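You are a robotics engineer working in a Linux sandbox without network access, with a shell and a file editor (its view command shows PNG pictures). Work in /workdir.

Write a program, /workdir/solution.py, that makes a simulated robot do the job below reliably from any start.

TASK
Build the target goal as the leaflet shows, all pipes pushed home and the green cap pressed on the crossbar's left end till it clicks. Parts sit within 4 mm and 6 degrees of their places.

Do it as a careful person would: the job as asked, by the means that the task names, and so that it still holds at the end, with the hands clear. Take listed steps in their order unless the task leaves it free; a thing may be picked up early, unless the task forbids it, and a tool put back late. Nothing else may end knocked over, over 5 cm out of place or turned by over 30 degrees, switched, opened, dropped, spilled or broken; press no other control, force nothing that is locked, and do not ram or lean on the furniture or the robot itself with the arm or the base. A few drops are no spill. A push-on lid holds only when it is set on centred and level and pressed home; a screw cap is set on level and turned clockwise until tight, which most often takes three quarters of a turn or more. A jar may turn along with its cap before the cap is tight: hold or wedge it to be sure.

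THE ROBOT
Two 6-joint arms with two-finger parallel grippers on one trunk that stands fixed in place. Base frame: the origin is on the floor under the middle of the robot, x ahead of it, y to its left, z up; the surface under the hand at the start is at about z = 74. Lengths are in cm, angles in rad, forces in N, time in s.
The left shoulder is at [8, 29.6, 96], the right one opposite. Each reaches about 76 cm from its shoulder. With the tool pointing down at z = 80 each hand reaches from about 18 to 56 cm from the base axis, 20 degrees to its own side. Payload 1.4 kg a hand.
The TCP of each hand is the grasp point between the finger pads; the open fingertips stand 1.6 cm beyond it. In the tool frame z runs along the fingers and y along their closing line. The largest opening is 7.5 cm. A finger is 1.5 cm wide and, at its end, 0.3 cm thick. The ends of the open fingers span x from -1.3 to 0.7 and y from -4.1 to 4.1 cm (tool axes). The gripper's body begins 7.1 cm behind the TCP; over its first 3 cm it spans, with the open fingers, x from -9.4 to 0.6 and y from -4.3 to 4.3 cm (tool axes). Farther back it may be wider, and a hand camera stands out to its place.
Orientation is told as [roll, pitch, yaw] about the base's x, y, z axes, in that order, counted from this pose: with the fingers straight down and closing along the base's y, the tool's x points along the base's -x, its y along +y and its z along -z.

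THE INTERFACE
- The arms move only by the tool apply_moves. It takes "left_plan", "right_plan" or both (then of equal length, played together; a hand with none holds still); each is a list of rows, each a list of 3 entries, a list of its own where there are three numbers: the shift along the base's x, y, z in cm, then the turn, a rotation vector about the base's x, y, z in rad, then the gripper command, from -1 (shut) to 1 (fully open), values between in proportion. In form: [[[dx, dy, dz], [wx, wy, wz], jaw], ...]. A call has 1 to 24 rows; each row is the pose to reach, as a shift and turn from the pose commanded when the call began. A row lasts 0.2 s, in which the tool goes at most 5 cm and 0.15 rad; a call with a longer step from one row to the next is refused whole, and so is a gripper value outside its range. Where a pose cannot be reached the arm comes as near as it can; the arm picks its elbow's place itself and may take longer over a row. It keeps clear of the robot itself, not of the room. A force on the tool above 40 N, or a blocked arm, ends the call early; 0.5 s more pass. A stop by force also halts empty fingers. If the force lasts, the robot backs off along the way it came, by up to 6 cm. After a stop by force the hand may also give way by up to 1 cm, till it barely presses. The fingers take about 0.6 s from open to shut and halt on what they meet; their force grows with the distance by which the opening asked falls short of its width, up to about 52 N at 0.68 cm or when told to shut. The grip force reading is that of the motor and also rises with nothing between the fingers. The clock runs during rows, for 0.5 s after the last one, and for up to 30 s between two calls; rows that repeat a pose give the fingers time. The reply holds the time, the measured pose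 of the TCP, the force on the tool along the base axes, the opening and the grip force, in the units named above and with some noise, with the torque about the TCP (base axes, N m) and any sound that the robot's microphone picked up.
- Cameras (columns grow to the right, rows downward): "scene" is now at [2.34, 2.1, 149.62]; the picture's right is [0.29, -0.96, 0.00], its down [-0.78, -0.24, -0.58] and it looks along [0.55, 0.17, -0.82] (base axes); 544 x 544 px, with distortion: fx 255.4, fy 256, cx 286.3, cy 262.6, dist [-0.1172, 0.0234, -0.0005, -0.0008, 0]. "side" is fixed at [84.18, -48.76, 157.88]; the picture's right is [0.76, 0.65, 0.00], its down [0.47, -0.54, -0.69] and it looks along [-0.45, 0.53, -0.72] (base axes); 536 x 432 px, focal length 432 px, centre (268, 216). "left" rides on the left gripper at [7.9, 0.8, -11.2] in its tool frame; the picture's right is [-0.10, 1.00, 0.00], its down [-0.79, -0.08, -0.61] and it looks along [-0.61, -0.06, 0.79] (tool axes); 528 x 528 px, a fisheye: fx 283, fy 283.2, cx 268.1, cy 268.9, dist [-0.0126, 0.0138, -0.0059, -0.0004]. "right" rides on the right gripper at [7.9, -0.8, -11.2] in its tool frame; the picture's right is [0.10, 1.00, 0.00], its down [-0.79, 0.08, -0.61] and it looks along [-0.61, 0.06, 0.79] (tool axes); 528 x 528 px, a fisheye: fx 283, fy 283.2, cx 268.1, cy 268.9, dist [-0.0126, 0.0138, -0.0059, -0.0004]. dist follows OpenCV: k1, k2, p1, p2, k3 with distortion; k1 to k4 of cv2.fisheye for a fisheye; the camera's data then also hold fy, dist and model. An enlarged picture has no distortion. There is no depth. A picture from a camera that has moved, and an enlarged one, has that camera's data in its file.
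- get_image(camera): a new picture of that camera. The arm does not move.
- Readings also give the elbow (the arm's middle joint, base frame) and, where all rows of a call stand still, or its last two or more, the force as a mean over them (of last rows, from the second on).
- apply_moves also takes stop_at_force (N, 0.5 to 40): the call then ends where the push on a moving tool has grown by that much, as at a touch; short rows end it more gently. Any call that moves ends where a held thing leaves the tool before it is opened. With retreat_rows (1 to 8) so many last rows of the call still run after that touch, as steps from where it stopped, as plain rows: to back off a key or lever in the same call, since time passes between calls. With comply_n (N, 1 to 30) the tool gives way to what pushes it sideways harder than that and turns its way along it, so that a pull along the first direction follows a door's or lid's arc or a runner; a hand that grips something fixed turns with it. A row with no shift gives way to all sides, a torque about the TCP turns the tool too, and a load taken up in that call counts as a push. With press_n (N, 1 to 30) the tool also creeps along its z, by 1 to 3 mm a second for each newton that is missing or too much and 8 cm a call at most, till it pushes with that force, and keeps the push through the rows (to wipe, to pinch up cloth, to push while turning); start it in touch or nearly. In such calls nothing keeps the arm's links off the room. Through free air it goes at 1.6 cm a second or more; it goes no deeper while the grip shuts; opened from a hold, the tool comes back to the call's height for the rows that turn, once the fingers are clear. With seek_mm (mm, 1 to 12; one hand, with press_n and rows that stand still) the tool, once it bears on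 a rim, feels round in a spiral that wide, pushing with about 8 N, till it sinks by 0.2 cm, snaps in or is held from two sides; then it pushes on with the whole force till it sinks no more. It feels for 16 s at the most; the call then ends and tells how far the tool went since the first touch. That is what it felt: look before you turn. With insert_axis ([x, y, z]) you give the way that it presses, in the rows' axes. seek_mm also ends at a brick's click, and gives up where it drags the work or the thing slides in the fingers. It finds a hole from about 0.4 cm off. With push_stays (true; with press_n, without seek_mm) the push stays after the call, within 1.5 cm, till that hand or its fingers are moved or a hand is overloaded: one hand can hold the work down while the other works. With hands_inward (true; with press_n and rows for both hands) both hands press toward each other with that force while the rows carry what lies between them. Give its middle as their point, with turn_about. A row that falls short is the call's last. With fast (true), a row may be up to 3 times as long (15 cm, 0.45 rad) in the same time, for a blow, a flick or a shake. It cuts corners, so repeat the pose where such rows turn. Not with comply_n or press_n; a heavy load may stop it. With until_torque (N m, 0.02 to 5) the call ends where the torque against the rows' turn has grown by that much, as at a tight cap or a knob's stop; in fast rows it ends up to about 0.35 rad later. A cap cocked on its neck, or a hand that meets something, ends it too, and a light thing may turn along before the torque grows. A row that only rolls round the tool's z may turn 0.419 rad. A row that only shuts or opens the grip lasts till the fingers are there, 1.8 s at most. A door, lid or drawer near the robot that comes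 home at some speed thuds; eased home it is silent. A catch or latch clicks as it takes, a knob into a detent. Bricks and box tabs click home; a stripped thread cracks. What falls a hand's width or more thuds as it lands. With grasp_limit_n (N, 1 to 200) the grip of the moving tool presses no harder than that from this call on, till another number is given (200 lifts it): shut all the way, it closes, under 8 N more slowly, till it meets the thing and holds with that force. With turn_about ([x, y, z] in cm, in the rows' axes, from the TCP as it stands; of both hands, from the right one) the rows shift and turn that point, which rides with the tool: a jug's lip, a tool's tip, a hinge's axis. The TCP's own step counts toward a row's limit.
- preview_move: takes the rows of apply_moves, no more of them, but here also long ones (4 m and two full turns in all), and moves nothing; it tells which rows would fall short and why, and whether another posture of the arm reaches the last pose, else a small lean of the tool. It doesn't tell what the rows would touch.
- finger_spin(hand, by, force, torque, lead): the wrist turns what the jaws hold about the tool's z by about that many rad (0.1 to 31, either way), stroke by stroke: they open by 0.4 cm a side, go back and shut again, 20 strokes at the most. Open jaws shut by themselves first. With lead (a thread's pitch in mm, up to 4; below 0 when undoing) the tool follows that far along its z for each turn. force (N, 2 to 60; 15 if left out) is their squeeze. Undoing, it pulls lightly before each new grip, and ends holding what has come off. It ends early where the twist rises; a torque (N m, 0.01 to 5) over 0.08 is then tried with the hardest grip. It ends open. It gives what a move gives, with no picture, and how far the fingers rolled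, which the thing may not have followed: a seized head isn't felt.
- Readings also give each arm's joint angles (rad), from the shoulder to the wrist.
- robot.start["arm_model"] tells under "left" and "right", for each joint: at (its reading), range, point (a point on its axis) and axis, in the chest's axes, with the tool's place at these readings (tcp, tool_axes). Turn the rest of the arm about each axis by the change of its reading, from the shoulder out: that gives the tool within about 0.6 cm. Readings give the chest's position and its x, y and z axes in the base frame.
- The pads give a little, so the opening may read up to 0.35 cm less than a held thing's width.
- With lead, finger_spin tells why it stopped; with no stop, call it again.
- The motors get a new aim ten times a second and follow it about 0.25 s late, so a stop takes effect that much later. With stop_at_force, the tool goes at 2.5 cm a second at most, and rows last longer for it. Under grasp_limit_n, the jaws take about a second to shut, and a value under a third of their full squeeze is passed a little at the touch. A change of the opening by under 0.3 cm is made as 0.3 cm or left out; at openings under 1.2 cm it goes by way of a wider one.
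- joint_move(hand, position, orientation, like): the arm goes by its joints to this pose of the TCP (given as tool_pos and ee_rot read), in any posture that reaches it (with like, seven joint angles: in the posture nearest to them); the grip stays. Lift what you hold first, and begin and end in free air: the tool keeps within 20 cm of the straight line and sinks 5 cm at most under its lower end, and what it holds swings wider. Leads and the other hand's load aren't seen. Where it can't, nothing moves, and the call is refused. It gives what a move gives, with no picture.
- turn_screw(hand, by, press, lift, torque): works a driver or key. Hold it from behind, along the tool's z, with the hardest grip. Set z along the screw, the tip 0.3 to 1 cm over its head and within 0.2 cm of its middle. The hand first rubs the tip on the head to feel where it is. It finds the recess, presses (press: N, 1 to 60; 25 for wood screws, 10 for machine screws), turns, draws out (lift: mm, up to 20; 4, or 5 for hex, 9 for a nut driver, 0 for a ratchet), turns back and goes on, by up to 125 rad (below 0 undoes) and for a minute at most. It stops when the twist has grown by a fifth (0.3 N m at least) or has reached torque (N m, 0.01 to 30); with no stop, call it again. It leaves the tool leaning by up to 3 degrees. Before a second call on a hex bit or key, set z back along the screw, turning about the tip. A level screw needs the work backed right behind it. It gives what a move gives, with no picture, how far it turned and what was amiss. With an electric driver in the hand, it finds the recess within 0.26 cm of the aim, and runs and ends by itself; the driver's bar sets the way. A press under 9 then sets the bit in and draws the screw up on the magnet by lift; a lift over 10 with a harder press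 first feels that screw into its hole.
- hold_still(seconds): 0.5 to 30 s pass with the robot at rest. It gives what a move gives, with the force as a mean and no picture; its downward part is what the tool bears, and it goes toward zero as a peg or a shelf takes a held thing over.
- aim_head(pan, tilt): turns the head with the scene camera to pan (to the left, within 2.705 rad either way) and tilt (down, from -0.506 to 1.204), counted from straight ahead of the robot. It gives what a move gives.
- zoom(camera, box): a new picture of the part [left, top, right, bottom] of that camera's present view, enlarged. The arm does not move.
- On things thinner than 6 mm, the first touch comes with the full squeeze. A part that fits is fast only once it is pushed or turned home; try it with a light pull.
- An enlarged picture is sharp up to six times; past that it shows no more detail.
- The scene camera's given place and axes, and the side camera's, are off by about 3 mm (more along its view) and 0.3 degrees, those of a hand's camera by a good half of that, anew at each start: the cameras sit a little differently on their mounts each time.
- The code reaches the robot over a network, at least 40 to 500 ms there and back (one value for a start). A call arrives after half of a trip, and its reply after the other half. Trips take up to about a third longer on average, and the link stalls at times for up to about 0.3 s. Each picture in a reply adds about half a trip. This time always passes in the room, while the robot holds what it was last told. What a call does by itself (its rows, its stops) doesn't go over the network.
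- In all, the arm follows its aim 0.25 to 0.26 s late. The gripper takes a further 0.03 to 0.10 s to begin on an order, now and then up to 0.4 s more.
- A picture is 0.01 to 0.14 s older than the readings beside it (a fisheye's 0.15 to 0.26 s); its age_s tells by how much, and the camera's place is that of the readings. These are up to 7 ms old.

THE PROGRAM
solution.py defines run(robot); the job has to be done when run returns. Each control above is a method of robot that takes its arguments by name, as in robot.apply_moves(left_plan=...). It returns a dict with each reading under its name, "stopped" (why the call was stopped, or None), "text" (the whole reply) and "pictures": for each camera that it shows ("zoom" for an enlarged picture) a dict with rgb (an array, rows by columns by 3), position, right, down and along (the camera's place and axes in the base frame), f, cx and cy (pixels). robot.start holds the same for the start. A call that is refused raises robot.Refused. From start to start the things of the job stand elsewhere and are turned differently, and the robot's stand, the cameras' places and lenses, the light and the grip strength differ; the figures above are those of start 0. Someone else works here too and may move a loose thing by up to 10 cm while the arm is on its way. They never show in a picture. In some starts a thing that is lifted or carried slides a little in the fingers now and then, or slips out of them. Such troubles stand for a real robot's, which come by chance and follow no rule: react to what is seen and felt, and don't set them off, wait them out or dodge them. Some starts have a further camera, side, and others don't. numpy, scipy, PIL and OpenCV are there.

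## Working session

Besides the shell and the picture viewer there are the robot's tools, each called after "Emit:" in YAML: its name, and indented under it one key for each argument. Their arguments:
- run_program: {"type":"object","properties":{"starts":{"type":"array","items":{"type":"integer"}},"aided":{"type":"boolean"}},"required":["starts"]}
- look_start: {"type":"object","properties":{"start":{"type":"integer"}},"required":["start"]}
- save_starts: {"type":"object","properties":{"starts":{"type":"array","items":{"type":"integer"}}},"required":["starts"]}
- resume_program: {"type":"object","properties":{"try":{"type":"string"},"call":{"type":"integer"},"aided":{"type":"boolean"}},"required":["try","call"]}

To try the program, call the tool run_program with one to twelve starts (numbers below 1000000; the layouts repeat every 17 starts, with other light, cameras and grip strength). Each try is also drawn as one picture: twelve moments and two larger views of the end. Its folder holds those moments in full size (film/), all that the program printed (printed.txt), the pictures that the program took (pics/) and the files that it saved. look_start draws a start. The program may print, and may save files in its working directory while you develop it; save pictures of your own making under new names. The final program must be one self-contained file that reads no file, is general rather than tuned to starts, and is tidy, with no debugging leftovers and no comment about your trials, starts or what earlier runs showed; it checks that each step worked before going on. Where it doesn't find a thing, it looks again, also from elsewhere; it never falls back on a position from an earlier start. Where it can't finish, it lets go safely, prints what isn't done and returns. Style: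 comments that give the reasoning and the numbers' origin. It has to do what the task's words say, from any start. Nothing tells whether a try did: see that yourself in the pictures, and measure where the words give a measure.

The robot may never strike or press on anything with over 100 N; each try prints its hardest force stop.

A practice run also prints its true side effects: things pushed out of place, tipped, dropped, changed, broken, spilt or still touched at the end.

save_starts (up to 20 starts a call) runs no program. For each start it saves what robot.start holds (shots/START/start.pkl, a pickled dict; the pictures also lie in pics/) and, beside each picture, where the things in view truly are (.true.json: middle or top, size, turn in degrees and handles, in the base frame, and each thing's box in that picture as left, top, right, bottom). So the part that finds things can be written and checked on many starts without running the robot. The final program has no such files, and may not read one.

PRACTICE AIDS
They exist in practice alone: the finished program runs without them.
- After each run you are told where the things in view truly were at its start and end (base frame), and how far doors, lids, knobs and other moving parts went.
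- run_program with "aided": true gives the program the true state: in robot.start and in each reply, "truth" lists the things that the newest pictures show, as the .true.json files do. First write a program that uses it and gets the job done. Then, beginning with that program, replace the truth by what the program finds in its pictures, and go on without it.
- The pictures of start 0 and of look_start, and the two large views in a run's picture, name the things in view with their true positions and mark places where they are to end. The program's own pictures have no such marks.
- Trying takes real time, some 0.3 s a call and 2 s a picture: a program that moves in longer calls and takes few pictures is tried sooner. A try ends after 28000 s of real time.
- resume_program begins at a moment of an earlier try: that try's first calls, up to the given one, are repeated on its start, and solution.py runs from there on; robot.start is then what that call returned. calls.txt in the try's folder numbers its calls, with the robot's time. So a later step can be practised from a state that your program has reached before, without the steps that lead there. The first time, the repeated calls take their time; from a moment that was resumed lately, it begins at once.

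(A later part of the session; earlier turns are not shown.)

```bash
cd /workdir && cat src/45_kinematics.py src/50_arm.py
```

```text
# ======================================================================================
# The arms' kinematics, for arrays of postures at once. The link lengths are those of
# robot.start["arm_model"].
# ======================================================================================

JOINTS = [0, 1, 3, 4, 5, 6]          # the third of the seven listed joints is a dummy
SHOULDER_OUT, UPPER_ARM, FOREARM, WRIST_LINK = 2.0, 26.4, np.array([24.5, 0, 6.0]), 7.4
WRIST = np.array([-4.4, 0, -16.63])  # where the last two axes cross, in the tool frame
DOWN = np.diag([-1.0, 1.0, -1.0])    # tool axes with the fingers straight down
AHEAD = rot(-Y * np.pi / 2) @ DOWN   # and with the fingers straight ahead


def tool_axes(yaw=0.0, pitch=0.0):
    """A positive pitch swings the fingers from straight down to ahead."""
    return spin(Z, yaw) @ spin(-Y, pitch) @ DOWN


class Chain:
    def __init__(self, model, chest):
        self.base = chest + np.array([*model["point"][0][:2], model["point"][1][2]])
        self.side = np.sign(self.base[1])
        self.low, self.high = np.array(model["range"])[JOINTS].T
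        # A straight elbow and a wrist bent square steer badly, so both are left out.
        self.low[2], self.low[4], self.high[4] = 0.4, 0.2, np.pi - 0.2

    def links(self, q):
        """The tool's pose, and a point on each joint's axis with its direction."""
        q = np.moveaxis(q, -1, 0)
        plane = spin(Z, -self.side * q[0])
        fore = plane @ spin(Y, q[1] + q[2] - np.pi / 2)
        link = fore @ spin(Y, q[3])
        palm = link @ spin(Z, self.side * (q[4] - np.pi / 2))
        R = palm @ spin(X, -self.side * q[5]) @ AHEAD
        shoulder = self.base + plane[..., 0] * SHOULDER_OUT
        elbow = shoulder + (plane @ spin(Y, q[1]))[..., 2] * UPPER_ARM
        knuckle = elbow + fore @ FOREARM
        wrist = knuckle + link[..., 0] * WRIST_LINK
        points = [self.base + 0 * wrist, shoulder, elbow, knuckle, wrist, wrist]
        axes = [-self.side * plane[..., 2], *[plane[..., 1]] * 3,
                self.side * link[..., 2], -self.side * palm[..., 0]]
        return pose(wrist - R @ WRIST, R), np.stack(points, -2), np.stack(axes, -2)

    def forward(self, q):
        return self.links(q)[0]

    def inverse(self, T):
        """Joint angles, elbow up, for a tool pose. Out of reach, the elbow comes out straight."""
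        R = T[..., :3, :3]
        x, y, z = np.moveaxis(T[..., :3, 3] + R @ WRIST - self.base, -1, 0)
        yaw = np.arctan2(y, x)
        M = spin(Z, -yaw) @ R @ AHEAD.T
        dip = np.arctan2(-M[..., 2, 0], M[..., 0, 0])
        out, up = np.hypot(x, y) - SHOULDER_OUT - WRIST_LINK * np.cos(dip), z + WRIST_LINK * np.sin(dip)
        a, b = UPPER_ARM, norm(FOREARM)
        bend = np.arccos(np.clip((out ** 2 + up ** 2 - a * a - b * b) / (2 * a * b), -1, 1))
        shoulder = np.arctan2(out, up) - np.arctan2(b * np.sin(bend), a + b * np.cos(bend))
        elbow = bend + np.arctan2(FOREARM[2], FOREARM[0])
        return np.stack([-self.side * yaw, shoulder, elbow, dip - shoulder - elbow + np.pi / 2,
                         np.pi / 2 + self.side * np.arcsin(np.clip(M[..., 1, 0], -1, 1)),
                         self.side * np.arctan2(M[..., 1, 2], M[..., 1, 1])], -1)

    def leeway(self, q):
        """How far the joint nearest to a limit is from it."""
        return np.minimum(q - self.low, self.high - q).min(axis=-1)

    def weight(self, q):
        """Torque of the arm's weight about each joint (N m), from rough masses (kg)."""
        T, points, axes = self.links(q)
        masses = ((1.4, (points[1] + points[2]) / 2, 1), (1.0, (points[2] + points[3]) / 2, 2),
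                  (0.4, points[3], 2), (0.4, points[4] + 4 * self.side * axes[4], 3),
                  (1.0, apply(T, (-4.4, 0, -11)), 5))
        return sum(0.098 * kg * np.sum(np.cross(Z, at - points) * axes, axis=1) * (np.arange(6) <= last)
                   for kg, at, last in masses)

    def limbs(self, q):
        """Rods (end, end, radius) that enclose the arm as far as the wrist."""
        _, points, axes = self.links(q)
        _, shoulder, elbow, knuckle, wrist, _ = np.moveaxis(points, -2, 0)
        crook = elbow + 0.2 * (knuckle - elbow + np.cross(knuckle - elbow, axes[..., 1, :]))
        motor = wrist + 6.0 * self.side * axes[..., 4, :]
        return [(shoulder, elbow, 4.8), (elbow, crook, 4.8), (crook, knuckle, 3.8),
                (knuckle, motor, 4.0), (motor, wrist, 3.8)]


# ======================================================================================
# The arms. Each joint is a soft spring with dry friction, so the program keeps its own
# account of the joint angles that it has commanded, and leads each joint by its friction.
# ======================================================================================

STIFFNESS = np.array([80, 80, 80, 10, 10, 10.0])     # N m per rad, from pushes on the table
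# Friction makes a moving joint trail its command: rad at no load, and more per N m of weight.
FRICTION = np.array([[8.9, 8.9, 8.0, 12.7, 13.5, 14.5], [0, 1.56, 1.32, 4.8, 12, 0]]) / 1000
DROOP = np.array([0, -0.31, -0.39, -0.8, -5, 0]) / 1000     # rad per N m, whichever way it goes
SCATTER = np.array([2.1, 3.4, 5.0, 3.6, 2.4, 2.5]) / 1000   # of where a moved joint comes to rest
PLAY = np.array([0.145, 0.045, 0.01, 0.055, 0.075, 0.065]) * DEG   # between motor and link
LEVERS = np.array([45, 45, 35, 24, 20, 12.0])        # about how far a rad moves the hand
WANDER = sigmas(0.07, 0.12 * DEG)    # what the model of an arm's errors leaves unexplained
FULL_OPENING = 7.5


class Setback(Exception):
    """A move or step did not work out; it may on another try."""


class Arm(Chain):
    """Where a hand truly is. `value` holds the arm's errors, which the filter learns: a small
    motion each of base and tool, and for each joint an offset, a gain, its sag and its play."""

    def __init__(self, belief, start, name):
        model = start["arm_model"][name]
        super().__init__(model, np.array(start["chest position"]))
        self.belief, self.name = belief, name
        self.command = self.motors = self.first = np.array(model["at"])[JOINTS]
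        self.adrift = False              # a stop has changed the command to something unknown
        self.slack = np.zeros(6)         # where each motor is in its play, from -1 to 1
        self.value = np.vstack([np.zeros((5, 6)), -PLAY])
        self.slot = belief.add(self, np.r_[sigmas(0.4, 0.012), sigmas(0.3, 0.02),
                                           np.repeat([0.03, 0.008, 0.004, 0.0005], 6)])
        self.hand = Node(belief, np.eye(4), WANDER, self)
        mount = inv(self.forward(self.motors)) @ camera_pose(start["pictures"][name])
        self.camera = Node(belief, mount, sigmas(0.17, 0.17 * DEG), self.hand)
        self.palm = palm_shape(mount)
        self.palm_skin = skin_of(self.palm, 2.5)
        self.jaw = FULL_OPENING          # the opening asked for
        self.part, self.width = None, 0.0    # what it holds, and how wide that is
        self._pose = None, None
        self.read(start)

    @staticmethod
    def moved(value, step):
        return value + step.reshape(6, 6)

    def causes(self, q, slack):
        return np.array([np.ones(6), q - self.first, self.weight(q), slack])

    def read(self, reply):
        motors = np.array(reply[self.name + "_joint angles"])[JOINTS]
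        change, self.motors = motors - self.motors, motors
        self.slack = np.clip(self.slack + change / PLAY, -1, 1)
        self.present_causes = self.causes(motors, self.slack)
        self.opening = reply[self.name + "_opening"]
        self.force = np.array(reply.get(self.name + "_mean force", reply[self.name + "_force"]))
        if change.any():
            self.hand.fade(np.exp(-0.04 - 2 * norm(change)), WANDER)

    @property
    def q(self):
        """The true angles of the links."""
        return self.motors + np.sum(self.present_causes * self.value[2:], axis=0)

    def motors_for(self, q, slack):
        return q - np.sum(self.causes(q + self.motors - self.q, slack) * self.value[2:], axis=0)

    def _errors(self):
        base, tool = self.value[:2]
        return shift(base[:3]) @ turn(base[3:], self.base), pose(tool[:3], rot(tool[3:]))

    @property
    def pose(self):
        key = self.value.tobytes() + self.present_causes.tobytes()
        if self._pose[0] != key:
            base, tool = self._errors()
            self._pose = key, base @ self.forward(self.q) @ tool
        return self._pose[1]

    def tool_at(self, q):
        base, tool = self._errors()
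        return base @ self.forward(q) @ tool @ self.hand.value

    def posture_for(self, T):
        base, tool = self._errors()
        return self.inverse(inv(base) @ T @ inv(tool @ self.hand.value))

    def twists(self, q, about):
        """Shift of a point of the hand, and its turn, per turn of each joint."""
        _, points, axes = self.links(q)
        return np.vstack([np.cross(axes, about - points).T, axes.T])

    def motion(self):
        G, twists = np.zeros((6, len(self.belief.P))), self.twists(self.q, np.zeros(3))
        G[:, self.slot] = np.hstack([adjoint(shift(self.base)), adjoint(self.pose),
                                     *(twists * cause for cause in self.present_causes)])
        return G

    def bodies(self, q=None):
        """The gripper and the limbs, each as a pose and solids."""
        q = self.q if q is None else q
        limbs = [Tube(a - unit(b - a) * r * 0.8, b + unit(b - a) * r * 0.8, r) for a, b, r in self.limbs(q)]
        return [(self.tool_at(q), self.palm + fingers_shape(round(self.opening, 1))), (np.eye(4), limbs)]

    def aim(self, motors, way=0):
        """The command that takes joints to these readings going up (1) or down (-1), or holds them (0)."""
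        weight = self.weight(motors)
        return motors + DROOP * weight + way * (FRICTION[0] + FRICTION[1] * np.abs(weight))

    def strain(self, force, at):
        """What to add to the commands so that the hand pushes with this force at a point."""
        return force @ self.twists(self.q, at)[:3] / 100 / STIFFNESS


class Rig:
    """The robot: both arms, and the calls that move them."""

    def __init__(self, robot):
        self.robot, self.belief = robot, Belief()
        self.left, self.right = self.arms = [Arm(self.belief, robot.start, n) for n in ("left", "right")]
        self.sounds = []

    def other(self, arm):
        return self.right if arm is self.left else self.left

    def read(self, reply):
        for arm in self.arms:
            arm.read(reply)
        self.sounds += [word for word in ("click", "thud") if word in reply["text"]]
        return reply

    def send(self, commands, **options):
        """Plays joint commands, equally many for each arm named, as rows of tool poses."""
        plans = {arm: np.vstack([arm.command, rows]) for arm, rows in commands.items()}
        steps = [[gap(A, B) for A, B in itertools.pairwise(arm.forward(rows))] for arm, rows in plans.items()]
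        pieces = (np.array(steps) / (4.4, 0.13)).max(axis=(0, 2)).astype(int) + 1   # a row's limits
        for arm, rows in plans.items():
            plans[arm] = np.vstack([np.linspace(a, b, n + 1)[1:] for a, b, n in zip(rows, rows[1:], pieces)])
        for first in range(0, pieces.sum(), 24):
            arguments = {}
            for arm, rows in plans.items():
                start, rows = arm.forward(arm.command), rows[first:first + 24]
                arguments[arm.name + "_plan"] = [
                    [(T[:3, 3] - start[:3, 3]).tolist(), rotvec(T[:3, :3] @ start[:3, :3].T).tolist(),
                     float(2 * arm.jaw / FULL_OPENING - 1)] for T in arm.forward(rows)]
                arm.command = rows[-1]
            reply = self.read(self.robot.apply_moves(**arguments, **options))
            if reply["stopped"] or "out of reach" in reply["text"]:
                for arm in plans:
                    arm.command, arm.adrift = arm.motors, True
                raise Setback(reply["stopped"] or "the arm fell short")

    def follow(self, arm, postures):
        """Moves through link postures, a row each, and leaves the joints without strain."""
        postures = np.atleast_2d(postures)
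        steps = np.diff(np.vstack([arm.q, postures]), axis=0)
        ways = np.sign(steps) * (np.abs(steps) > 1e-4)
        slack, rows = arm.slack, [arm.aim(arm.motors, 0.7 * ways[0])]
        for q, way in zip(postures, ways):
            slack = np.where(way == 0, slack, way)
            motors = arm.motors_for(q, slack)
            rows.append(arm.aim(motors, way))
        self.send({arm: rows + [rows[-1], arm.aim(motors)]})

    def glide(self, arm, goal, step=1.5):
        """Moves the tool along a straight line, by `step` a row."""
        start = arm.hand.pose
        length, angle = gap(start, goal)
        n = int(max(length / step, angle / 0.08)) + 1
        postures = arm.posture_for(np.array([between(start, goal, (k + 1) / n) for k in range(n)]))
        if arm.leeway(postures).min() < min(0, arm.leeway(arm.q)):
            raise Setback("a straight move is out of reach")
        self.follow(arm, postures)

    def grip(self, arm, opening, squeeze=200):
        arm.jaw = min(opening, FULL_OPENING)
        self.send({arm: [arm.aim(arm.motors)] * 5}, grasp_limit_n=squeeze)

    def resync(self, arm):
        """Makes the command known again after a stop: joint_move sets it outright."""
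        T = arm.forward(arm.motors)
        angles = Rotation.from_matrix(T[:3, :3] @ DOWN).as_euler("xyz")
        like = np.insert(arm.motors, 2, 0)
        command = arm.motors
        self.read(self.robot.joint_move(hand=arm.name, position=T[:3, 3].tolist(),
                                        orientation=angles.tolist(), like=like.tolist()))
        arm.command, arm.adrift = command, False
```

```bash
cd /workdir && cat src/60_room.py src/70_plan.py
```

```text
# ======================================================================================
# The room: where things are, as the cameras tell it.
# ======================================================================================


class Room(Rig):
    def __init__(self, robot):
        super().__init__(robot)
        pictures = robot.start["pictures"]
        self.rng = np.random.default_rng(0)
        self.head = Node(self.belief, camera_pose(pictures["scene"]), np.zeros(6))
        self.scene = Node(self.belief, np.eye(4), sigmas((0.3, 0.3, 0.5), 0.3 * DEG), self.head)
        self.cameras = {"scene": self.scene, "left": self.left.camera, "right": self.right.camera}
        self.lenses = {name: Lens(pictures[name]) for name in self.cameras}
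        self.balances = {name: np.ones(3) for name in self.cameras}
        self.parts = [Part(self.belief, name, kind) for name, kind in kit()]
        self.frame, self.leaflet = self.parts[:2]
        self.frame.fitted = True
        self.stands = []         # the trays' cradles and holders, as (pose, solids)

    @property
    def known(self):
        return [part for part in self.parts if part.known]

    def blockers(self, camera):
        """All that can hide something from a camera: (owner, pose, solids, growth)."""
        result = [(part, part.pose, part.solids, 0.03) for part in self.known]
        result += [(None, *stand, 0) for stand in self.stands]
        for arm in self.arms:
            gripper, limbs = arm.bodies()
            result += [(arm, *gripper, 0.3), (arm, *limbs, 0.5)]
            if camera is arm.camera:     # a camera doesn't hide anything from itself
                result[-2] = arm, gripper[0], gripper[1][:3] + gripper[1][5:], 0.25
        return result

    def snap(self, name, points=None, margin=1.0):
        """A new view from a camera, enlarged to the points and so many cm around them."""
        camera, lens = self.cameras[name], self.lenses[name]
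        half = np.inf
        if points is not None:
            local = apply(inv(camera.pose), points)
            uv = lens.project(local)
            inside = lens.shows(uv)
            if inside.any():
                low, high = uv[inside].min(axis=0), uv[inside].max(axis=0)
                half = (high - low).max() / 2 + margin * lens.f[0] / norm(local, axis=1).mean()
        if half > 0.27 * lens.size[0]:
            picture = self.robot.get_image(camera=name)["pictures"][name]
        else:
            half = int(max(half, lens.size[0] / 12))     # sharp up to six times
            u, v = np.clip((low + high) / 2, half, lens.size - half).astype(int).tolist()
            picture = self.robot.zoom(camera=name, box=[u - half, v - half, u + half, v + half])["pictures"]["zoom"]
        if name == "scene":
            self.head.value = camera_pose(picture)
        return View(picture, camera, self.balances[name])

    def study(self, view, parts=None):
        """Fits known parts to a view; returns the share of edges that fit for each one in sight."""
        parts = [p for p in parts or self.known if view.shows(view.pixels(apply(p.pose, p.skin))).any()]
        return fit(self.belief, view, parts, lambda: self.blockers(view.camera), self.rng)

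    def visible(self, camera, points, ignore=()):
        """Which points nothing hides from a camera."""
        return ~hidden(points, camera.pose[:3, 3], [b[1:] for b in self.blockers(camera) if b[0] not in ignore])

    def note_stands(self):
        """Cradles and holders look just like the tray, so their places follow from the parts'."""
        cradle = [box((-0.9, 0.9), ys, (TRAY, top)) for ys, top in (((-2.3, 2.3), 75.7), ((1.2, 2.1), 77.1), ((-2.1, -1.2), 77.1))]
        holder = [box((-0.9, 0.9), (-1.2, 1.2), (TRAY - 0.3, 76.6))]
        for part in self.known:
            T, length = part.pose, 2 * part.middle[2]
            if "target" in part.name and T[2, 2] > 0.9:
                self.stands.append((pose(T[:3, 3] * (1, 1, 0), rot(Z * heading(T[:3, 0]))), holder))
            elif part.round and part.colour == "white" and abs(part.centre[2] - CRADLE) < 0.6:
                inset = 4.2 if part.name == "crossbar" else 2.0
                self.stands += [(pose(apply(T, Z * at) * (1, 1, 0), rot(Z * heading(T[:3, 2]))), cradle)
                                for at in (inset, length - inset)]

    def face(self, point):
        """Turns the head toward a point."""
        to = point - self.head.value[:3, 3]
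        tilt = np.clip(np.arctan2(-to[2], norm(to[:2])), 0, 1.2)
        self.read(self.robot.aim_head(pan=float(heading(point)), tilt=float(tilt)))
        self.scene.loosen(0.02, 0.03 * DEG)
        return self.snap("scene")


# ======================================================================================
# Planning: clear paths, grasps, and the way of a part from hand to hand to its seat.
# ======================================================================================

CLUTTER = 77.0               # top of the trays' rims, cradles and holders
ROBOT_BODY = [box((-20, 15.5), (-46, 46), (0, 88)), Tube((0, 0, 80), (0, 0, 160), 4)]
STANDOFF = 4.5               # a hand comes straight in from this far, and leaves so
FINGER_ROOM = 1.8            # by this much the fingers are opened wider than a part
REGRASP = 3.0                # the cost of a change of grasp; an easy posture costs about 0.5


def cheapest_path(costs, true_cost):
    """The cheapest path from node 0 to node 1. The given costs are hopeful; an edge's true
    cost is only worked out once it lies on the best path."""
    checked = set()
    while True:
        total, before = dijkstra(costs, indices=0, return_predecessors=True)
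        if np.isinf(total[1]):
            return None
        path = [1]
        while path[0] != 0:
            path.insert(0, int(before[path[0]]))
        fresh = [edge for edge in itertools.pairwise(path) if edge not in checked]
        if not fresh:
            return path
        for edge in fresh:
            checked.add(edge)
            costs[edge] = true_cost(*edge)
            if np.isinf(costs[edge]):
                break


@functools.lru_cache
def fingers_skin(opening):
    return skin_of(fingers_shape(opening), 1.8)


def backed(tool, by=STANDOFF):
    return tool @ shift(-by * Z)


class Planner(Room):
    def obstacles(self, skip=(), arms=()):
        """Parts at rest, the robot's body and the named arms with their loads, as (pose, solids)."""
        parts = [p for p in self.known if p not in skip and (p.holder is None or p.holder in arms)]
        return ([(p.pose, p.solids) for p in parts] + [(np.eye(4), ROBOT_BODY)] + self.stands
                + [body for arm in arms for body in arm.bodies()])

    def clearance(self, arm, q, opening, obstacles, load=None):
        """For each posture, the gap to the nearest obstacle (3 cm at most), and the height of
        the lowest point. `load` gives the points of a held part in the tool frame."""
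        tips = fingers_skin(round(opening, 1))
        tips = tips if load is None else np.vstack([tips, load])
        points = [apply(arm.tool_at(q), np.vstack([tips, arm.palm_skin]))]
        radii = [np.zeros(len(tips)), np.full(len(arm.palm_skin), 0.5)]
        for a, b, radius in arm.limbs(q):
            n = int(norm(b[0] - a[0]) / 4) + 2
            points.append(np.linspace(a, b, n, axis=1)[:, 1:])
            radii.append(np.full(n - 1, radius + 0.7))
        points, radii = np.concatenate(points, axis=1), np.concatenate(radii)
        # The wall on the left stands at least a hand's width beyond the parts.
        wall = max([50] + [p.centre[1] + 11 for p in self.known if p.holder is None])
        gaps = np.minimum(wall - points[..., 1], np.where(radii > 0, points[..., 2] - CLUTTER, 3))
        gaps = np.minimum(gaps - radii, 3)
        low, high = (points - radii[:, None]).min(axis=(0, 1)), (points + radii[:, None]).max(axis=(0, 1))
        radii, squares = np.broadcast_to(radii, gaps.shape), np.sum(points ** 2, axis=2)
        for T, solids in obstacles:
            for solid in solids:
                centre, reach = apply(T, solid.centre), solid.reach + 3
                if norm(centre - np.clip(centre, low, high)) < reach:
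                    near = squares - 2 * points @ centre + centre @ centre < (reach + radii) ** 2
                    if near.any():
                        distance = solid.distance(apply(inv(T), points[near])) - radii[near]
                        gaps[near] = np.minimum(gaps[near], distance)
        return np.c_[gaps.min(axis=1), points[..., 2].min(axis=1)]

    def travel(self, arm, goal):
        """Takes an arm to a posture along a path that is clear of everything."""
        if arm.adrift:
            self.resync(arm)
        obstacles = self.obstacles(arms=[self.other(arm)])
        load = apply(arm.part.value, arm.part.skin) if arm.part else None
        opening = arm.opening if arm.part else max(arm.opening, arm.jaw)
        ends = np.array([arm.q, goal])
        at_ends = self.clearance(arm, ends, opening, obstacles, load)

        def clear(q, wanted):
            """Near the ends a path may be as tight as they are."""
            away = norm((q[:, None] - ends) * LEVERS, axis=2)
            needed = np.minimum((at_ends - 0.25 + 0.1 * away[..., None]).min(axis=1), wanted)
            return np.all(self.clearance(arm, q, opening, obstacles, load) >= needed, axis=1)

        for count, wanted in ((0, (2.5, 81)), (70, (2.2, 81)), (250, (1.0, 79))):
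            shares = np.clip(self.rng.uniform(-0.25, 1.25, (count, 1)), 0, 1)
            # Leaning the shoulder back or stretching the elbow lifts the hand.
            stray = self.rng.normal((0, -0.25, -0.15, 0.15, 0, 0), (0.2, 0.25, 0.3, 0.35, 0.3, 0.4), (count, 6))
            nodes = ends[0] + shares * (ends[1] - ends[0]) + stray * self.rng.uniform(0.1, 1.3, (count, 1))
            nodes = np.vstack([ends, nodes[arm.leeway(nodes) > 0.1]])
            nodes = nodes[clear(nodes, wanted) | (np.arange(len(nodes)) < 2)]
            lengths = norm((nodes[:, None] - nodes) * LEVERS, axis=2) + 1

            def true_length(i, j):
                line = np.linspace(nodes[i], nodes[j], int(lengths[i, j] / 1.5) + 2)
                return lengths[i, j] if clear(line, wanted).all() else np.inf

            if path := cheapest_path(lengths, true_length):
                marks = np.r_[0, np.cumsum(lengths[path[:-1], path[1:]])]
                shares = np.linspace(0, 1, int(marks[-1] / 3.2) + 4)[1:]
                eased = marks[-1] * (shares - 0.7 * np.sin(2 * np.pi * shares) / (2 * np.pi))
                eased = np.sort(np.r_[eased, marks[1:-1]])
                return self.follow(arm, np.array([np.interp(eased, marks, q) for q in nodes[path].T]).T)
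        raise Setback(f"no clear path for the {arm.name} arm")

    def park(self, arm):
        """Draws an arm back over its own shoulder, out of the way and out of the head's view."""
        goal = np.array([-0.3, -0.6, 1.9, 1.2, np.pi / 2, 0])
        if np.abs(arm.q - goal).max() > 0.1:
            self.travel(arm, goal)

    def stance(self, arm, part, grasp, T, lift, obstacles, floor=0.0, spare=0.14):
        """The cost of holding a part with a grasp at pose T, and of moving it by `lift` from
        there; and the twin of the pose that does it best."""
        tools = T @ part.kind.twins @ grasp.tool
        q = arm.posture_for(np.stack([tools, backed(tools), shift(lift / 2) @ tools, shift(lift) @ tools], 1))
        leeway = arm.leeway(q).min(axis=1)
        costs = grasp.cost + 0.15 / np.maximum(leeway, 0.01) + 0.1 * np.abs(q[:, 0, 4] - np.pi / 2)
        order = [k for k in np.argsort(costs) if leeway[k] > spare]
        for some in (order[:4], order[4:]):
            if some:
                room = self.clearance(arm, q[some].reshape(-1, 6), grasp.width + FINGER_ROOM, obstacles)
                gaps, lowest = room.reshape(len(some), -1, 2).min(axis=1).T
                total = costs[some] + 0.4 / np.maximum(gaps, 0.01) + np.maximum(floor + 0.3 - lowest, 0)
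                total[(gaps < 2 * spare) | (lowest < floor - 0.7)] = np.inf
                if np.isfinite(total.min()):
                    return total.min(), part.kind.twins[some[total.argmin()]]
        return np.inf, None

    def meeting(self, giver, part, held, grasp):
        """The cost of passing a part to the other hand, the giver's posture for it, and the twin
        of the part to which the new grasp applies."""
        taker = self.other(giver)
        relative = inv(held.tool) @ part.kind.twins @ grasp.tool
        gaps = np.full(len(relative), 2.0)
        for arms, widths, poses in (((giver, taker), (held.width, grasp.width), relative),
                                    ((taker, giver), (grasp.width, held.width), inv(relative))):
            still, moving = (round(width + FINGER_ROOM, 1) for width in widths)
            points = np.vstack([fingers_skin(moving), arms[1].palm_skin])
            for by in (0, STANDOFF):
                live = gaps > 0.3
                distances = distance_to(arms[0].palm + fingers_shape(still), apply(backed(poses[live], by), points))
                gaps[live] = np.minimum(gaps[live], distances.min(axis=1))
        twins = np.flatnonzero(gaps > 0.3)
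        offers = self.offers(giver)
        tools = giver.tool_at(offers)[:, None] @ relative[twins]
        q = taker.posture_for(np.stack([tools, backed(tools)], 2))
        leeway = np.minimum(taker.leeway(q).min(axis=2), giver.leeway(offers)[:, None])
        costs = 0.3 / np.maximum(leeway, 0.01) + 0.8 / gaps[twins] + (tools[..., 2, 3] - 90) / 30
        obstacles, load = self.obstacles(skip=[part]), apply(inv(held.tool), part.skin)
        for flat in np.argsort(costs, axis=None)[:12]:
            i, k = np.unravel_index(flat, costs.shape)
            if leeway[i, k] < 0.2:
                break
            if (self.clearance(giver, offers[i:i + 1], held.width, obstacles, load) < (2.5, 81)).any():
                continue
            around = obstacles + giver.bodies(offers[i])[1:]
            if (self.clearance(taker, q[i, k], grasp.width + FINGER_ROOM, around) > (1.5, 80)).all():
                if self.clearance(giver, offers[i:i + 1], held.width, taker.bodies(q[i, k, 0])[1:])[0, 0] > 1:
                    return costs[i, k], offers[i], part.kind.twins[twins[k]]
        return np.inf, None, None

    @functools.lru_cache
    def offers(self, arm):
        """Random easy postures that hold something out between the two shoulders."""
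        rng = np.random.default_rng(1)
        places = rng.uniform((25, -10, 86), (46, 10, 112), (12000, 3))
        tools = pose(places, Rotation.from_quat(rng.normal(size=(len(places), 4))).as_matrix())
        q = arm.inverse(np.stack([tools, backed(tools)], 1))
        return q[arm.leeway(q).min(axis=1) > 0.25, 0][:500]

    def useful_grasps(self, part):
        """The grasps in which only the fingers' pads meet the part."""
        result = []
        for grasp in part.kind.grasps:
            fingers = fingers_skin(round(grasp.width + FINGER_ROOM, 1))
            tools = np.array([backed(grasp.tool, by) for by in (0, 2, STANDOFF)])
            if (distance_to(part.solids, apply(tools, fingers)).min() > 0.3
                    and distance_to(self.left.palm, apply(inv(tools), part.skin)).min() > 0.8):
                result.append(grasp)
        return result

    def route(self, part, seat, arms):
        """The next move on the cheapest way of a part to its seat in the hand of one of `arms`:
        ("pick", arm, grasp, twin), ("pass", posture, grasp, twin), ("put", pose) or ("fit", twin)."""
        holds = [(arm, grasp) for arm in self.arms for grasp in self.useful_grasps(part)]
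        spots = self.free_spots(part) if part.reach < 6.2 and "target" not in part.name else []
        nodes = [part.holder and (part.holder, Grasp(inv(part.value), part.holder.width, 0)), None, *holds, *spots]
        obstacles = self.obstacles(skip=[part])
        costs, moves = np.full((len(nodes),) * 2, np.inf), {}
        in_hand = [i for i, node in enumerate(nodes) if isinstance(node, tuple)]
        for i in in_hand:
            arm, grasp = nodes[i]
            spare = 0.14 if i else 0.08
            if not part.holder:
                costs[0, i], twin = self.stance(arm, part, grasp, part.pose, self.lift(part), obstacles, self.floor(part))
                moves[0, i] = "pick", arm, grasp, twin
            if arm in arms:
                costs[i, 1], twin = self.stance(arm, part, grasp, seat.pose, seat.lift, obstacles, spare=spare)
                moves[i, 1] = "fit", twin
            for j in in_hand:
                if j and nodes[j][0] is not arm:
                    costs[i, j] = REGRASP + 2 + nodes[j][1].cost
            for j, spot in enumerate(spots, 2 + len(holds)):
                cost, twin = self.stance(arm, part, grasp, spot, 3 * Z, obstacles, TABLE + 0.9, spare)
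                if twin is not None:
                    costs[i, j], costs[j, i] = cost + REGRASP, cost if i else np.inf
                    moves[i, j] = "put", spot @ twin

        def true_cost(i, j):
            if i in in_hand and j in in_hand:
                cost, posture, twin = self.meeting(nodes[i][0], part, nodes[i][1], nodes[j][1])
                moves[i, j] = "pass", posture, nodes[j][1], twin
                return costs[i, j] + max(cost - 1.8, 0)
            return costs[i, j]

        path = cheapest_path(costs, true_cost)
        if path is None:
            raise Setback(f"no way to bring the {part.name} to its place")
        return moves[0, path[1]]

    @staticmethod
    def lift(part):
        """How a part is lifted clear of its pegs, holder or cradles."""
        return Z * (8 if part.name == "net" else 4.5)

    @staticmethod
    def floor(part):
        """The height of the table or tray on which a part lies."""
        return min(apply(part.pose, part.skin)[:, 2].min(), TRAY)

    def free_spots(self, part):
        """Poses on the bare table in front of the frame where a part can be stood for a moment."""
        others = [(p.pose, p.solids) for p in self.known if p is not part]
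        for x, y in itertools.product((-14, -17, -11), (0, 4, -4)):
            place = np.array([*self.frame.centre[:2] + (x, y), TABLE])
            if min(distance_to(solids, apply(inv(T), [place + Z]))[0] for T, solids in others) > 4:
                return [pose(place, rot(Z * yaw * DEG)) for yaw in ((0,) if part.round else (-45, 0, 45, 90))]
        return []

    def viewpoint(self, arm, point, avoid=None, also=()):
        """A posture from which an arm's camera sees a point well, if possible from a direction
        across `avoid`. `also` names further obstacles."""
        yaw, dip, distance, up, aside = np.array(list(itertools.product(
            np.arange(-150, 151, 15) * DEG, np.array([12, 25, 40, 60]) * DEG, (19, 25, 33, 44),
            (-0.15, 0.25), (-0.45, 0, 0.45)))).T
        # The line of sight passes the fingertips on the camera's side, so they hide nothing.
        sights = tool_axes(yaw, np.pi / 2 - dip)
        R = sights @ spin(-Y, up) @ spin(X, aside)
        eyes = point - distance[:, None] * sights[..., 2]
        q = arm.posture_for(pose(eyes - R @ arm.camera.value[:3, 3], R))
        leeway = arm.leeway(q)
        costs = distance / 25 + 0.1 / np.maximum(leeway, 0.01) + np.abs(dip - 0.4) + 0.3 * np.abs(aside)
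        if avoid is not None:
            costs += 2.5 * (sights[..., 2] @ unit(avoid)) ** 2
        obstacles = self.obstacles(arms=[self.other(arm)]) + list(also)
        order = [k for k in np.argsort(costs) if leeway[k] > 0.12]
        for first in range(0, len(order), 30):
            some = order[first:first + 30]
            for k, room in zip(some, self.clearance(arm, q[some], arm.jaw, obstacles)):
                # The point lies within a part, so test the sight of places just in front of it.
                marks = point + np.array([(0, 0, -3.5), (1, 1.3, -3.5), (1, -1.3, -3.5), (-1, 0, -3.5)]) @ sights[k].T
                if (room > (2.4, 80)).all() and not hidden(marks, eyes[k], [(*o, 0.2) for o in obstacles]).any():
                    return q[k]
        return None
```

```bash
cd /workdir && cat src/80_job.py devtail.py build.sh ed.py exp/e6.py; ls exp runs; cat dev.py
```

```text
# ======================================================================================
# Handling the parts.
# ======================================================================================


class Seat:
    """Where a part belongs on its host. It goes in along its own -z, the last `depth` cm
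    in or around the host, and takes a push of `force` N to go home."""

    def __init__(self, host, at, depth, force):
        self.host, self.at, self.depth, self.force = host, at, depth, force

    @property
    def pose(self):
        return self.host.pose @ self.at

    @property
    def lift(self):
        return self.pose[:3, 2] * (self.depth + 2.5)

    def above(self, height):
        return self.pose @ shift(Z * height)

    def offset(self, part):
        """The part's shift and turn from its place, in the seat's axes."""
        T = inv(self.pose) @ part.pose
        return T[:3, 3], swing(Z, T[:3, 2]) if part.round else rotvec(T[:3, :3])


class Worker(Planner):
    def look_at(self, arm, part):
        """Fits a part to a picture from a hand; tells whether it is where it was thought to be."""
        view = self.snap(arm.name, apply(part.pose, part.skin), 3.0)
        return self.study(view).get(part, 1) > 0.42

    def reach(self, arm, part, grasp):
        """Brings the open fingers around a part."""
        arm.jaw = min(grasp.width + FINGER_ROOM, FULL_OPENING)
        self.travel(arm, arm.posture_for(backed(part.pose @ grasp.tool)))
        part.loosen(0.1, 1 * DEG, part.pose @ shift(part.middle))
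        for attempt in range(4):
            if not self.look_at(arm, part):
                raise Setback(f"the {part.name} is not where it was")
            tool = part.pose @ grasp.tool
            if not part.holder:          # keep the fingertips off the table
                lowest = apply(tool, fingers_skin(round(arm.jaw, 1)))[:, 2].min()
                tool = shift(Z * max(self.floor(part) + 0.25 - lowest, 0)) @ tool
            distance, angle = gap(arm.hand.pose, tool)
            if distance < 0.15 + 0.05 * attempt and angle < 2 * DEG:
                return
            self.glide(arm, tool, 1.0)

    def close(self, arm, part, grasp):
        self.grip(arm, 0, part.kind.squeeze)
        if abs(arm.opening + 0.15 - grasp.width) > 0.5:
            raise Setback(f"the fingers missed the {part.name}")
        part.attach(arm.hand)
        part.holder, arm.part, arm.width = arm, part, grasp.width
        # The closing fingers centre the part and square it up between their pads.
        part.loosen((0.05, 0.3, 0.05), np.array([2, 0.7, 2]) * DEG, arm.hand.pose)
        marks = apply(grasp.tool, [(0, 0, 0), (3, 0, 0), (0, 0, 3)])
        part.pin(marks * Z if part.round else marks, arm.hand, Y, 0, 0.06)

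    def let_go(self, arm):
        """Opens the fingers and draws the hand back."""
        part, arm.part = arm.part, None
        if part and part.holder is arm:
            part.holder = None
            part.attach(self.frame if part.fitted else None)
        self.grip(arm, arm.opening + FINGER_ROOM)
        self.glide(arm, backed(arm.hand.pose))

    def pick(self, part, arm, grasp, twin):
        self.park(self.other(arm))
        part.relabel(twin)
        self.reach(arm, part, grasp)
        self.close(arm, part, grasp)
        self.glide(arm, shift(self.lift(part)) @ arm.hand.pose, 0.8)

    def hand_over(self, part, posture, grasp, twin):
        giver, taker = part.holder, self.other(part.holder)
        self.park(taker)
        self.travel(giver, posture)
        part.relabel(twin)
        self.reach(taker, part, grasp)
        self.close(taker, part, grasp)
        self.let_go(giver)
        self.park(giver)

    def put(self, part, spot):
        arm = part.holder
        self.travel(arm, arm.posture_for(shift(3 * Z) @ spot @ inv(part.value)))
        self.look_at(arm, part)
        self.glide(arm, spot @ inv(part.value), 0.5)
        self.let_go(arm)

    def bring(self, part, seat, arms):
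        """Gets a part into a hand that can fit it."""
        for _ in range(8):
            action, *details = self.route(part, seat, arms)
            if action == "fit":
                return part.relabel(inv(details[0]))
            {"pick": self.pick, "pass": self.hand_over, "put": self.put}[action](part, *details)
        raise Setback(f"no grasp of the {part.name} suits its place")

    def steer(self, part, goal, lever=4.0, slant=np.zeros(2), depth_weight=0.3):
        """Makes a small move of a held part. Each joint that moves adds its scatter, so only
        those are used that are worth it. A turn counts like the shift that it gives at `lever`;
        an error along the goal's z counts less, and `slant` skews that direction."""
        arm, T = part.holder, part.pose
        wrong = swing(T[:3, 2], goal[:3, 2]) if part.round else rotvec(goal[:3, :3] @ T[:3, :3].T)
        weights = np.diag([1, 1, depth_weight, lever, lever, 0.5 if part.round else lever])
        weights[:2, 2] = -slant
        weights = weights @ np.kron(np.eye(2), goal[:3, :3].T)
        J, miss = weights @ arm.twists(arm.q, T[:3, 3]), weights @ np.r_[goal[:3, 3] - T[:3, 3], wrong]
        options = []
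        for used in itertools.product((0, 1), repeat=6):
            K = J * used
            step = np.linalg.solve(K.T @ K + 0.3 * np.eye(6), K.T @ miss)
            options.append((np.sum((miss - K @ step) ** 2) + np.sum((K * SCATTER) ** 2), tuple(step)))
        self.nudge(arm, np.array(min(options[1:])[1]))

    def nudge(self, arm, step):
        self.follow(arm, np.linspace(arm.q, arm.q + step, int(norm(step * LEVERS) / 0.4) + 2)[1:])

    def watch(self, part, seat, cameras):
        """Looks at a held part and the mouth of its seat."""
        arm = part.holder
        part.loosen((0.02, 0.003, 0.02), np.array([0.03, 0.2, 0.03]) * DEG, arm.hand.pose)
        marks = np.array([seat.above(seat.depth - 2)[:3, 3], apply(part.pose, 3 * Z)])
        shares = []
        for name in cameras:
            shares.append(self.study(self.snap(name, marks, 2.5), [p for p in self.known if p.fitted or p is part]))
        return shares

    def hover(self, part, seat):
        arm, helper = part.holder, self.other(part.holder)
        self.travel(arm, arm.posture_for(shift(seat.lift) @ seat.pose @ inv(part.value)))
        part.loosen((0.2, 0.01, 0.2), np.array([0.2, 2, 0.2]) * DEG, arm.hand.pose)
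        self.study(self.snap(arm.name))
        mouth = seat.above(seat.depth)[:3, 3]
        lowest = arm.bodies(arm.posture_for(seat.pose @ inv(part.value)))
        posture = self.viewpoint(helper, mouth, mouth - arm.camera.pose[:3, 3], lowest)
        if posture is None:
            return [arm.name, "scene"]
        self.travel(helper, posture)
        self.study(self.snap(helper.name))
        return [arm.name, helper.name]


# ---------------------------------------------------------------- development only
import pickle,sys,os,time,types,io,glob,traceback,shutil
from PIL import Image
np.set_printoptions(precision=2,suppress=True,linewidth=200)
_G=globals()
class _P(pickle.Pickler):
    def persistent_id(s,o):
        if isinstance(o,type) and _G.get(o.__name__) is o: return o.__name__
        if isinstance(o,Tap): return 'TAP'
def _load(f,tap):
    u=pickle.Unpickler(open(f,'rb')); u.persistent_load=lambda n: tap if n=='TAP' else _G[n]; return u.load()
_LOG=[None];_T0=time.time()
def log(*a):
    if _LOG[0] is None: _LOG[0]=open('log.txt','w')
    print('%4d'%(time.time()-_T0),'#%d'%Tap.n,*a,file=_LOG[0],flush=True)
class Tap:
    n=0
    def __init__(s,r): s.r=r; s.start=r.start; s.Refused=r.Refused; s.calls=[]; s.truth={}
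    def __getattr__(s,name):
        def f(**k):
            t=time.time(); r=getattr(s.r,name)(**k); Tap.n+=1
            d=dict(r); d['pictures']={a:{x:y for x,y in v.items() if x!='rgb'} for a,v in r.get('pictures',{}).items()}
            s.calls.append((Tap.n,name,k,d,time.time()-t)); s.last=r
            odd=[l for l in r['text'].split('\n')[1:] if not l.startswith(('left_','right_','chest','head','left joints','right joints'))]
            if name not in('zoom','get_image') and (odd or r['stopped']): log('  REPLY',odd,r['stopped'])
            return r
        return f
def checkpoint(job,tag):
    _P(open('cp_%04d.pkl'%Tap.n,'wb')).dump((job,Tap.n,tag)); log('CHECKPOINT',tag)
def overlay(view,sets,k=1):
    im=np.ascontiguousarray(np.clip(view.rgb,0,255).astype(np.uint8))
    for e in sets:
        if not len(e): continue
        off,w=e.match(2.5)
        for p,o,ww in zip(e.uv,off,w):
            cv2.circle(im,tuple(np.round(p*8).astype(int).tolist()),6,(0,255,0) if ww>0 and abs(o)<1.2 else (255,0,255),-1,cv2.LINE_AA,3)
    return im
def wrap(cls,name,before=None,after=None):
    if not hasattr(cls,name): return
    f=getattr(cls,name)
    def g(s,*a,**k):
        c=before(s,*a,**k) if before else None
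        t=time.time(); r=f(s,*a,**k)
        if after: after(s,r,c,time.time()-t,*a,**k)
        return r
    setattr(cls,name,g)
def _study(s,r,c,dt,view,parts=None,*a,**k):
    cam=[n for n,c in s.cameras.items() if c is view.camera][0]
    log('  view',cam,'f%d'%view.f[0],' '.join('%s:%.2f'%(p.name.replace(' ','')[:7],v) for p,v in r.items()))
    b=s.blockers(view.camera)
    Image.fromarray(overlay(view,[Edges(view,p,[x[1:] for x in b if x[0] is not p]) for p in r])).save('ov_%04d.jpg'%Tap.n,quality=88)
wrap(Room,'study',after=_study)
def gname(g):
    R=g.tool[:3,:3]; return 'at%s z%s x%s w%.1f'%(g.tool[:3,3].round(1),R[:,2].round(1),R[:,0].round(1),g.width)
def _route(s,r,c,dt,part,*a):
    log('route',part.name,part.centre,r[0],r[1].name if r[0]=='pick' else '',gname(r[2]) if r[0] in('pick','pass') else '','%.1fs'%dt)
wrap(Planner,'route',after=_route)
MOVES=[]
def _follow(s,r,c,dt,arm,post,*a,**k):
    post=np.atleast_2d(post); e=arm.q-post[-1]; MOVES.append((arm.name,c,post,arm.q,arm.motors,arm.weight(arm.q),Tap.n))
    log('  move',arm.name,len(post),arm.hand.pose[:3,3],'err',arm.hand.pose[:3,3]-arm.tool_at(post[-1])[:3,3],'dq',((post[-1]-c[0])*1e3).round().astype(int),'e',(e*1e3).round().astype(int),'F',arm.force.round(0))
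wrap(Rig,'follow',before=lambda s,arm,*a,**k:(arm.q,arm.motors,arm.slack),after=_follow)
wrap(Rig,'grip',after=lambda s,r,c,dt,arm,*a,**k:log('  grip',arm.name,a,arm.opening,s.robot.last[arm.name+'_grip_force']))
def from_truth(job,truth):
    names={'goal frame':'frame','post pad':'pad','tee fitting':'tee','slip cap':'black cap','net panel':'net'}
    for t in truth:
        n=names.get(t['name'],t['name']);c=np.array(t['centre']);R=rot(Z*(t['yaw']+90)*DEG)
        T=pose(c,R@rot(-Y*90*DEG))@shift(-Z*t['size'][2]/2) if t['tilt']>45 else pose((c[0],c[1],t['foot_top_z'][0]),R)
        p=[p for p in job.parts if p.name==n and not p.known][0]
        p.place(T);p.loosen((.1,.1,.03),(.001,.001,.5*DEG),shift(c));p.known=True
    job.note_stands()
def side(job,point,half=14):
    c=job.robot.start['pictures'].get('side')
    if c is None: return
    l=apply(inv(camera_pose(c)),point); u,v=Lens(c).project(l[None])[0]; h=int(half*c['f']/l[2]); u=int(np.clip(u,h,536-h));v=int(np.clip(v,h,432-h))
    Image.fromarray(job.robot.zoom(camera='side',box=[u-h,v-h,u+h,v+h])['pictures']['zoom']['rgb']).save('ov_%04d.jpg'%Tap.n)
def run(robot):
    tap=Tap(robot)
    try:
        shutil.copy('/workdir/solution.py','solution_used.py')
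        if robot.start.get('clock',1)>0:
            job,Tap.n,tag=_load(open('/workdir/resume.txt').read().strip(),tap)
            tap.start=pickle.load(open(os.path.dirname(open('/workdir/resume.txt').read().strip())+'/start.pkl','rb'))
        else: job,tag=None,None
        pickle.dump(tap.start,open('start.pkl','wb'))
        experiment(tap,job,tag)
    except Exception: log(traceback.format_exc()); print(traceback.format_exc()[-150:])
    finally: pickle.dump((tap.calls,MOVES),open('calls.pkl','wb'))
#!/bin/bash
# build.sh [experiment]  -> solution.py
cd /workdir
if [ -z "$1" ]; then cat src/*.py > solution.py; else cat src/*.py devtail.py exp/$1.py > solution.py; fi
python3 -c "import ast;ast.parse(open('/workdir/solution.py').read())"
import glob
def sub(key,old,new):
    f=glob.glob(f'/workdir/src/{key}*.py')[0] if key[0].isdigit() else key
    s=open(f).read(); assert s.count(old)==1,(f,s.count(old),old[:60]); open(f,'w').write(s.replace(old,new))
def span(key,a,b,new):
    f=glob.glob(f'/workdir/src/{key}*.py')[0] if key[0].isdigit() else key
    s=open(f).read(); assert s.count(a)==1,(f,s.count(a),a); i=s.index(a); j=s.index(b,i+1) if b else len(s); open(f,'w').write(s[:i]+new+s[j:])
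def warm(job):
    for a in job.arms: job.study(job.snap(a.name))
    for a in job.arms: job.park(a)
    job.study(job.face(job.frame.centre))
    for a in job.arms:
        job.study(job.snap(a.name))
        for pt,av in ((job.frame.centre,X),(job.frame.centre+a.side*25*Y,Y)):
            job.travel(a,job.viewpoint(a,pt+6*Z,av)); job.study(job.snap(a.name))
        job.park(a)
def experiment(robot,job,tag):
    if job is None:
        job=Worker(robot); from_truth(job,robot.start['truth']); warm(job)
        checkpoint(job,'warm')
    part=[p for p in job.parts if p.name=='short pipe'][1]
    seat=Seat(job.frame,shift((HALF_DEPTH,-HALF_WIDTH,SOCKET_FLOOR)),3,30)
    if tag!='held':
        job.bring(part,seat,job.arms); checkpoint(job,'held')
    cams=job.hover(part,seat); arm=part.holder
    side(job,part.centre,25)
    def show(): 
        job.frame.loosen((.02,.02,.001),(0,0,.001))
        job.watch(part,seat,cams); o=seat.offset(part); log('OFFSET',o[0],o[1]/DEG,'doubt',part.doubt(part.pose,job.frame)*sigmas(1,1/DEG))
    show()
    for h in(4,3.4,3.4,3.4,3.4):
        d=seat.pose[:3,:3].T@arm.twists(arm.q,part.pose[:3,3])[:3,1]; sl=d[:2]/d[2]
        job.steer(part,seat.above(h)@shift([*(sl*(h-3)),0]),slant=sl); o=seat.offset(part); log('predict',h,sl*(h-3),o[0],o[1]/DEG); show()
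    job.nudge(arm,np.eye(6)[1]*(2.6-seat.offset(part)[0][2])/d[2]); show()
    for h in(1.5,0):
        job.steer(part,seat.above(h),depth_weight=1); o=seat.offset(part); log('predict',h,o[0],o[1]/DEG); show()
    m=arm.motors
    for F in(5,10,15,20,25,30,0):
        job.send({arm:[arm.aim(m)+arm.strain(-F*Z,part.pose[:3,3])]*4}); log('push',F,arm.force,seat.offset(part)[0]); arm.hand.loosen(.15,.3*DEG); show()
    part.fitted=True; job.let_go(arm); side(job,part.centre)
exp:
base.py
e1.py
e2.py
e3.py
e4.py
e5.py
e6.py
e7.py
e8.py
kin.py

runs:
001_start0
003_start0
004_start0
005_start10
005_start8
006_start0
007_start0
008_start10
009_start15
009_start7
010_start7
011_start10
import os
os.environ.setdefault('OPENBLAS_NUM_THREADS','1')
import glob,json,pickle,sys,time
from PIL import Image
for _f in sorted(glob.glob('/workdir/src/*.py')): exec(compile(open(_f).read(),_f,'exec'))
from mont import mont
from plot import panel,grid
np.set_printoptions(precision=3,suppress=True,linewidth=200)
def loadpic(f):
    f=f.replace('.png','').replace('.json','')
    d=json.load(open(f+'.json')); d['rgb']=np.array(Image.open(f+'.png').convert('RGB')); return d
def overlay(view,sets,k=2,extra=()):
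    im=cv2.resize(np.clip(view.rgb,0,255).astype(np.uint8),None,fx=k,fy=k,interpolation=cv2.INTER_CUBIC)
    for e in sets:
        if not len(e): continue
        off,w=e.match(2.5)
        for p,o,ww in zip(e.uv,off,w):
            cv2.circle(im,tuple(np.round(((p+.5)*k-.5)*8).astype(int).tolist()),8,(0,255,0) if ww>0 and abs(o)<1.2 else (255,0,255),-1,cv2.LINE_AA,3)
    for T,solids in extra:
        eye=apply(inv(T),view.camera.pose[:3,3])
        for s in solids:
            for pts,*_ in s.edges(eye,.15):
                for p in view.pixels(apply(T,pts)):
                    if np.abs(p).max()<2000: cv2.circle(im,tuple(np.round((p+.5)*k-.5).astype(int).tolist()),0,(0,255,255),-1)
    return im
```

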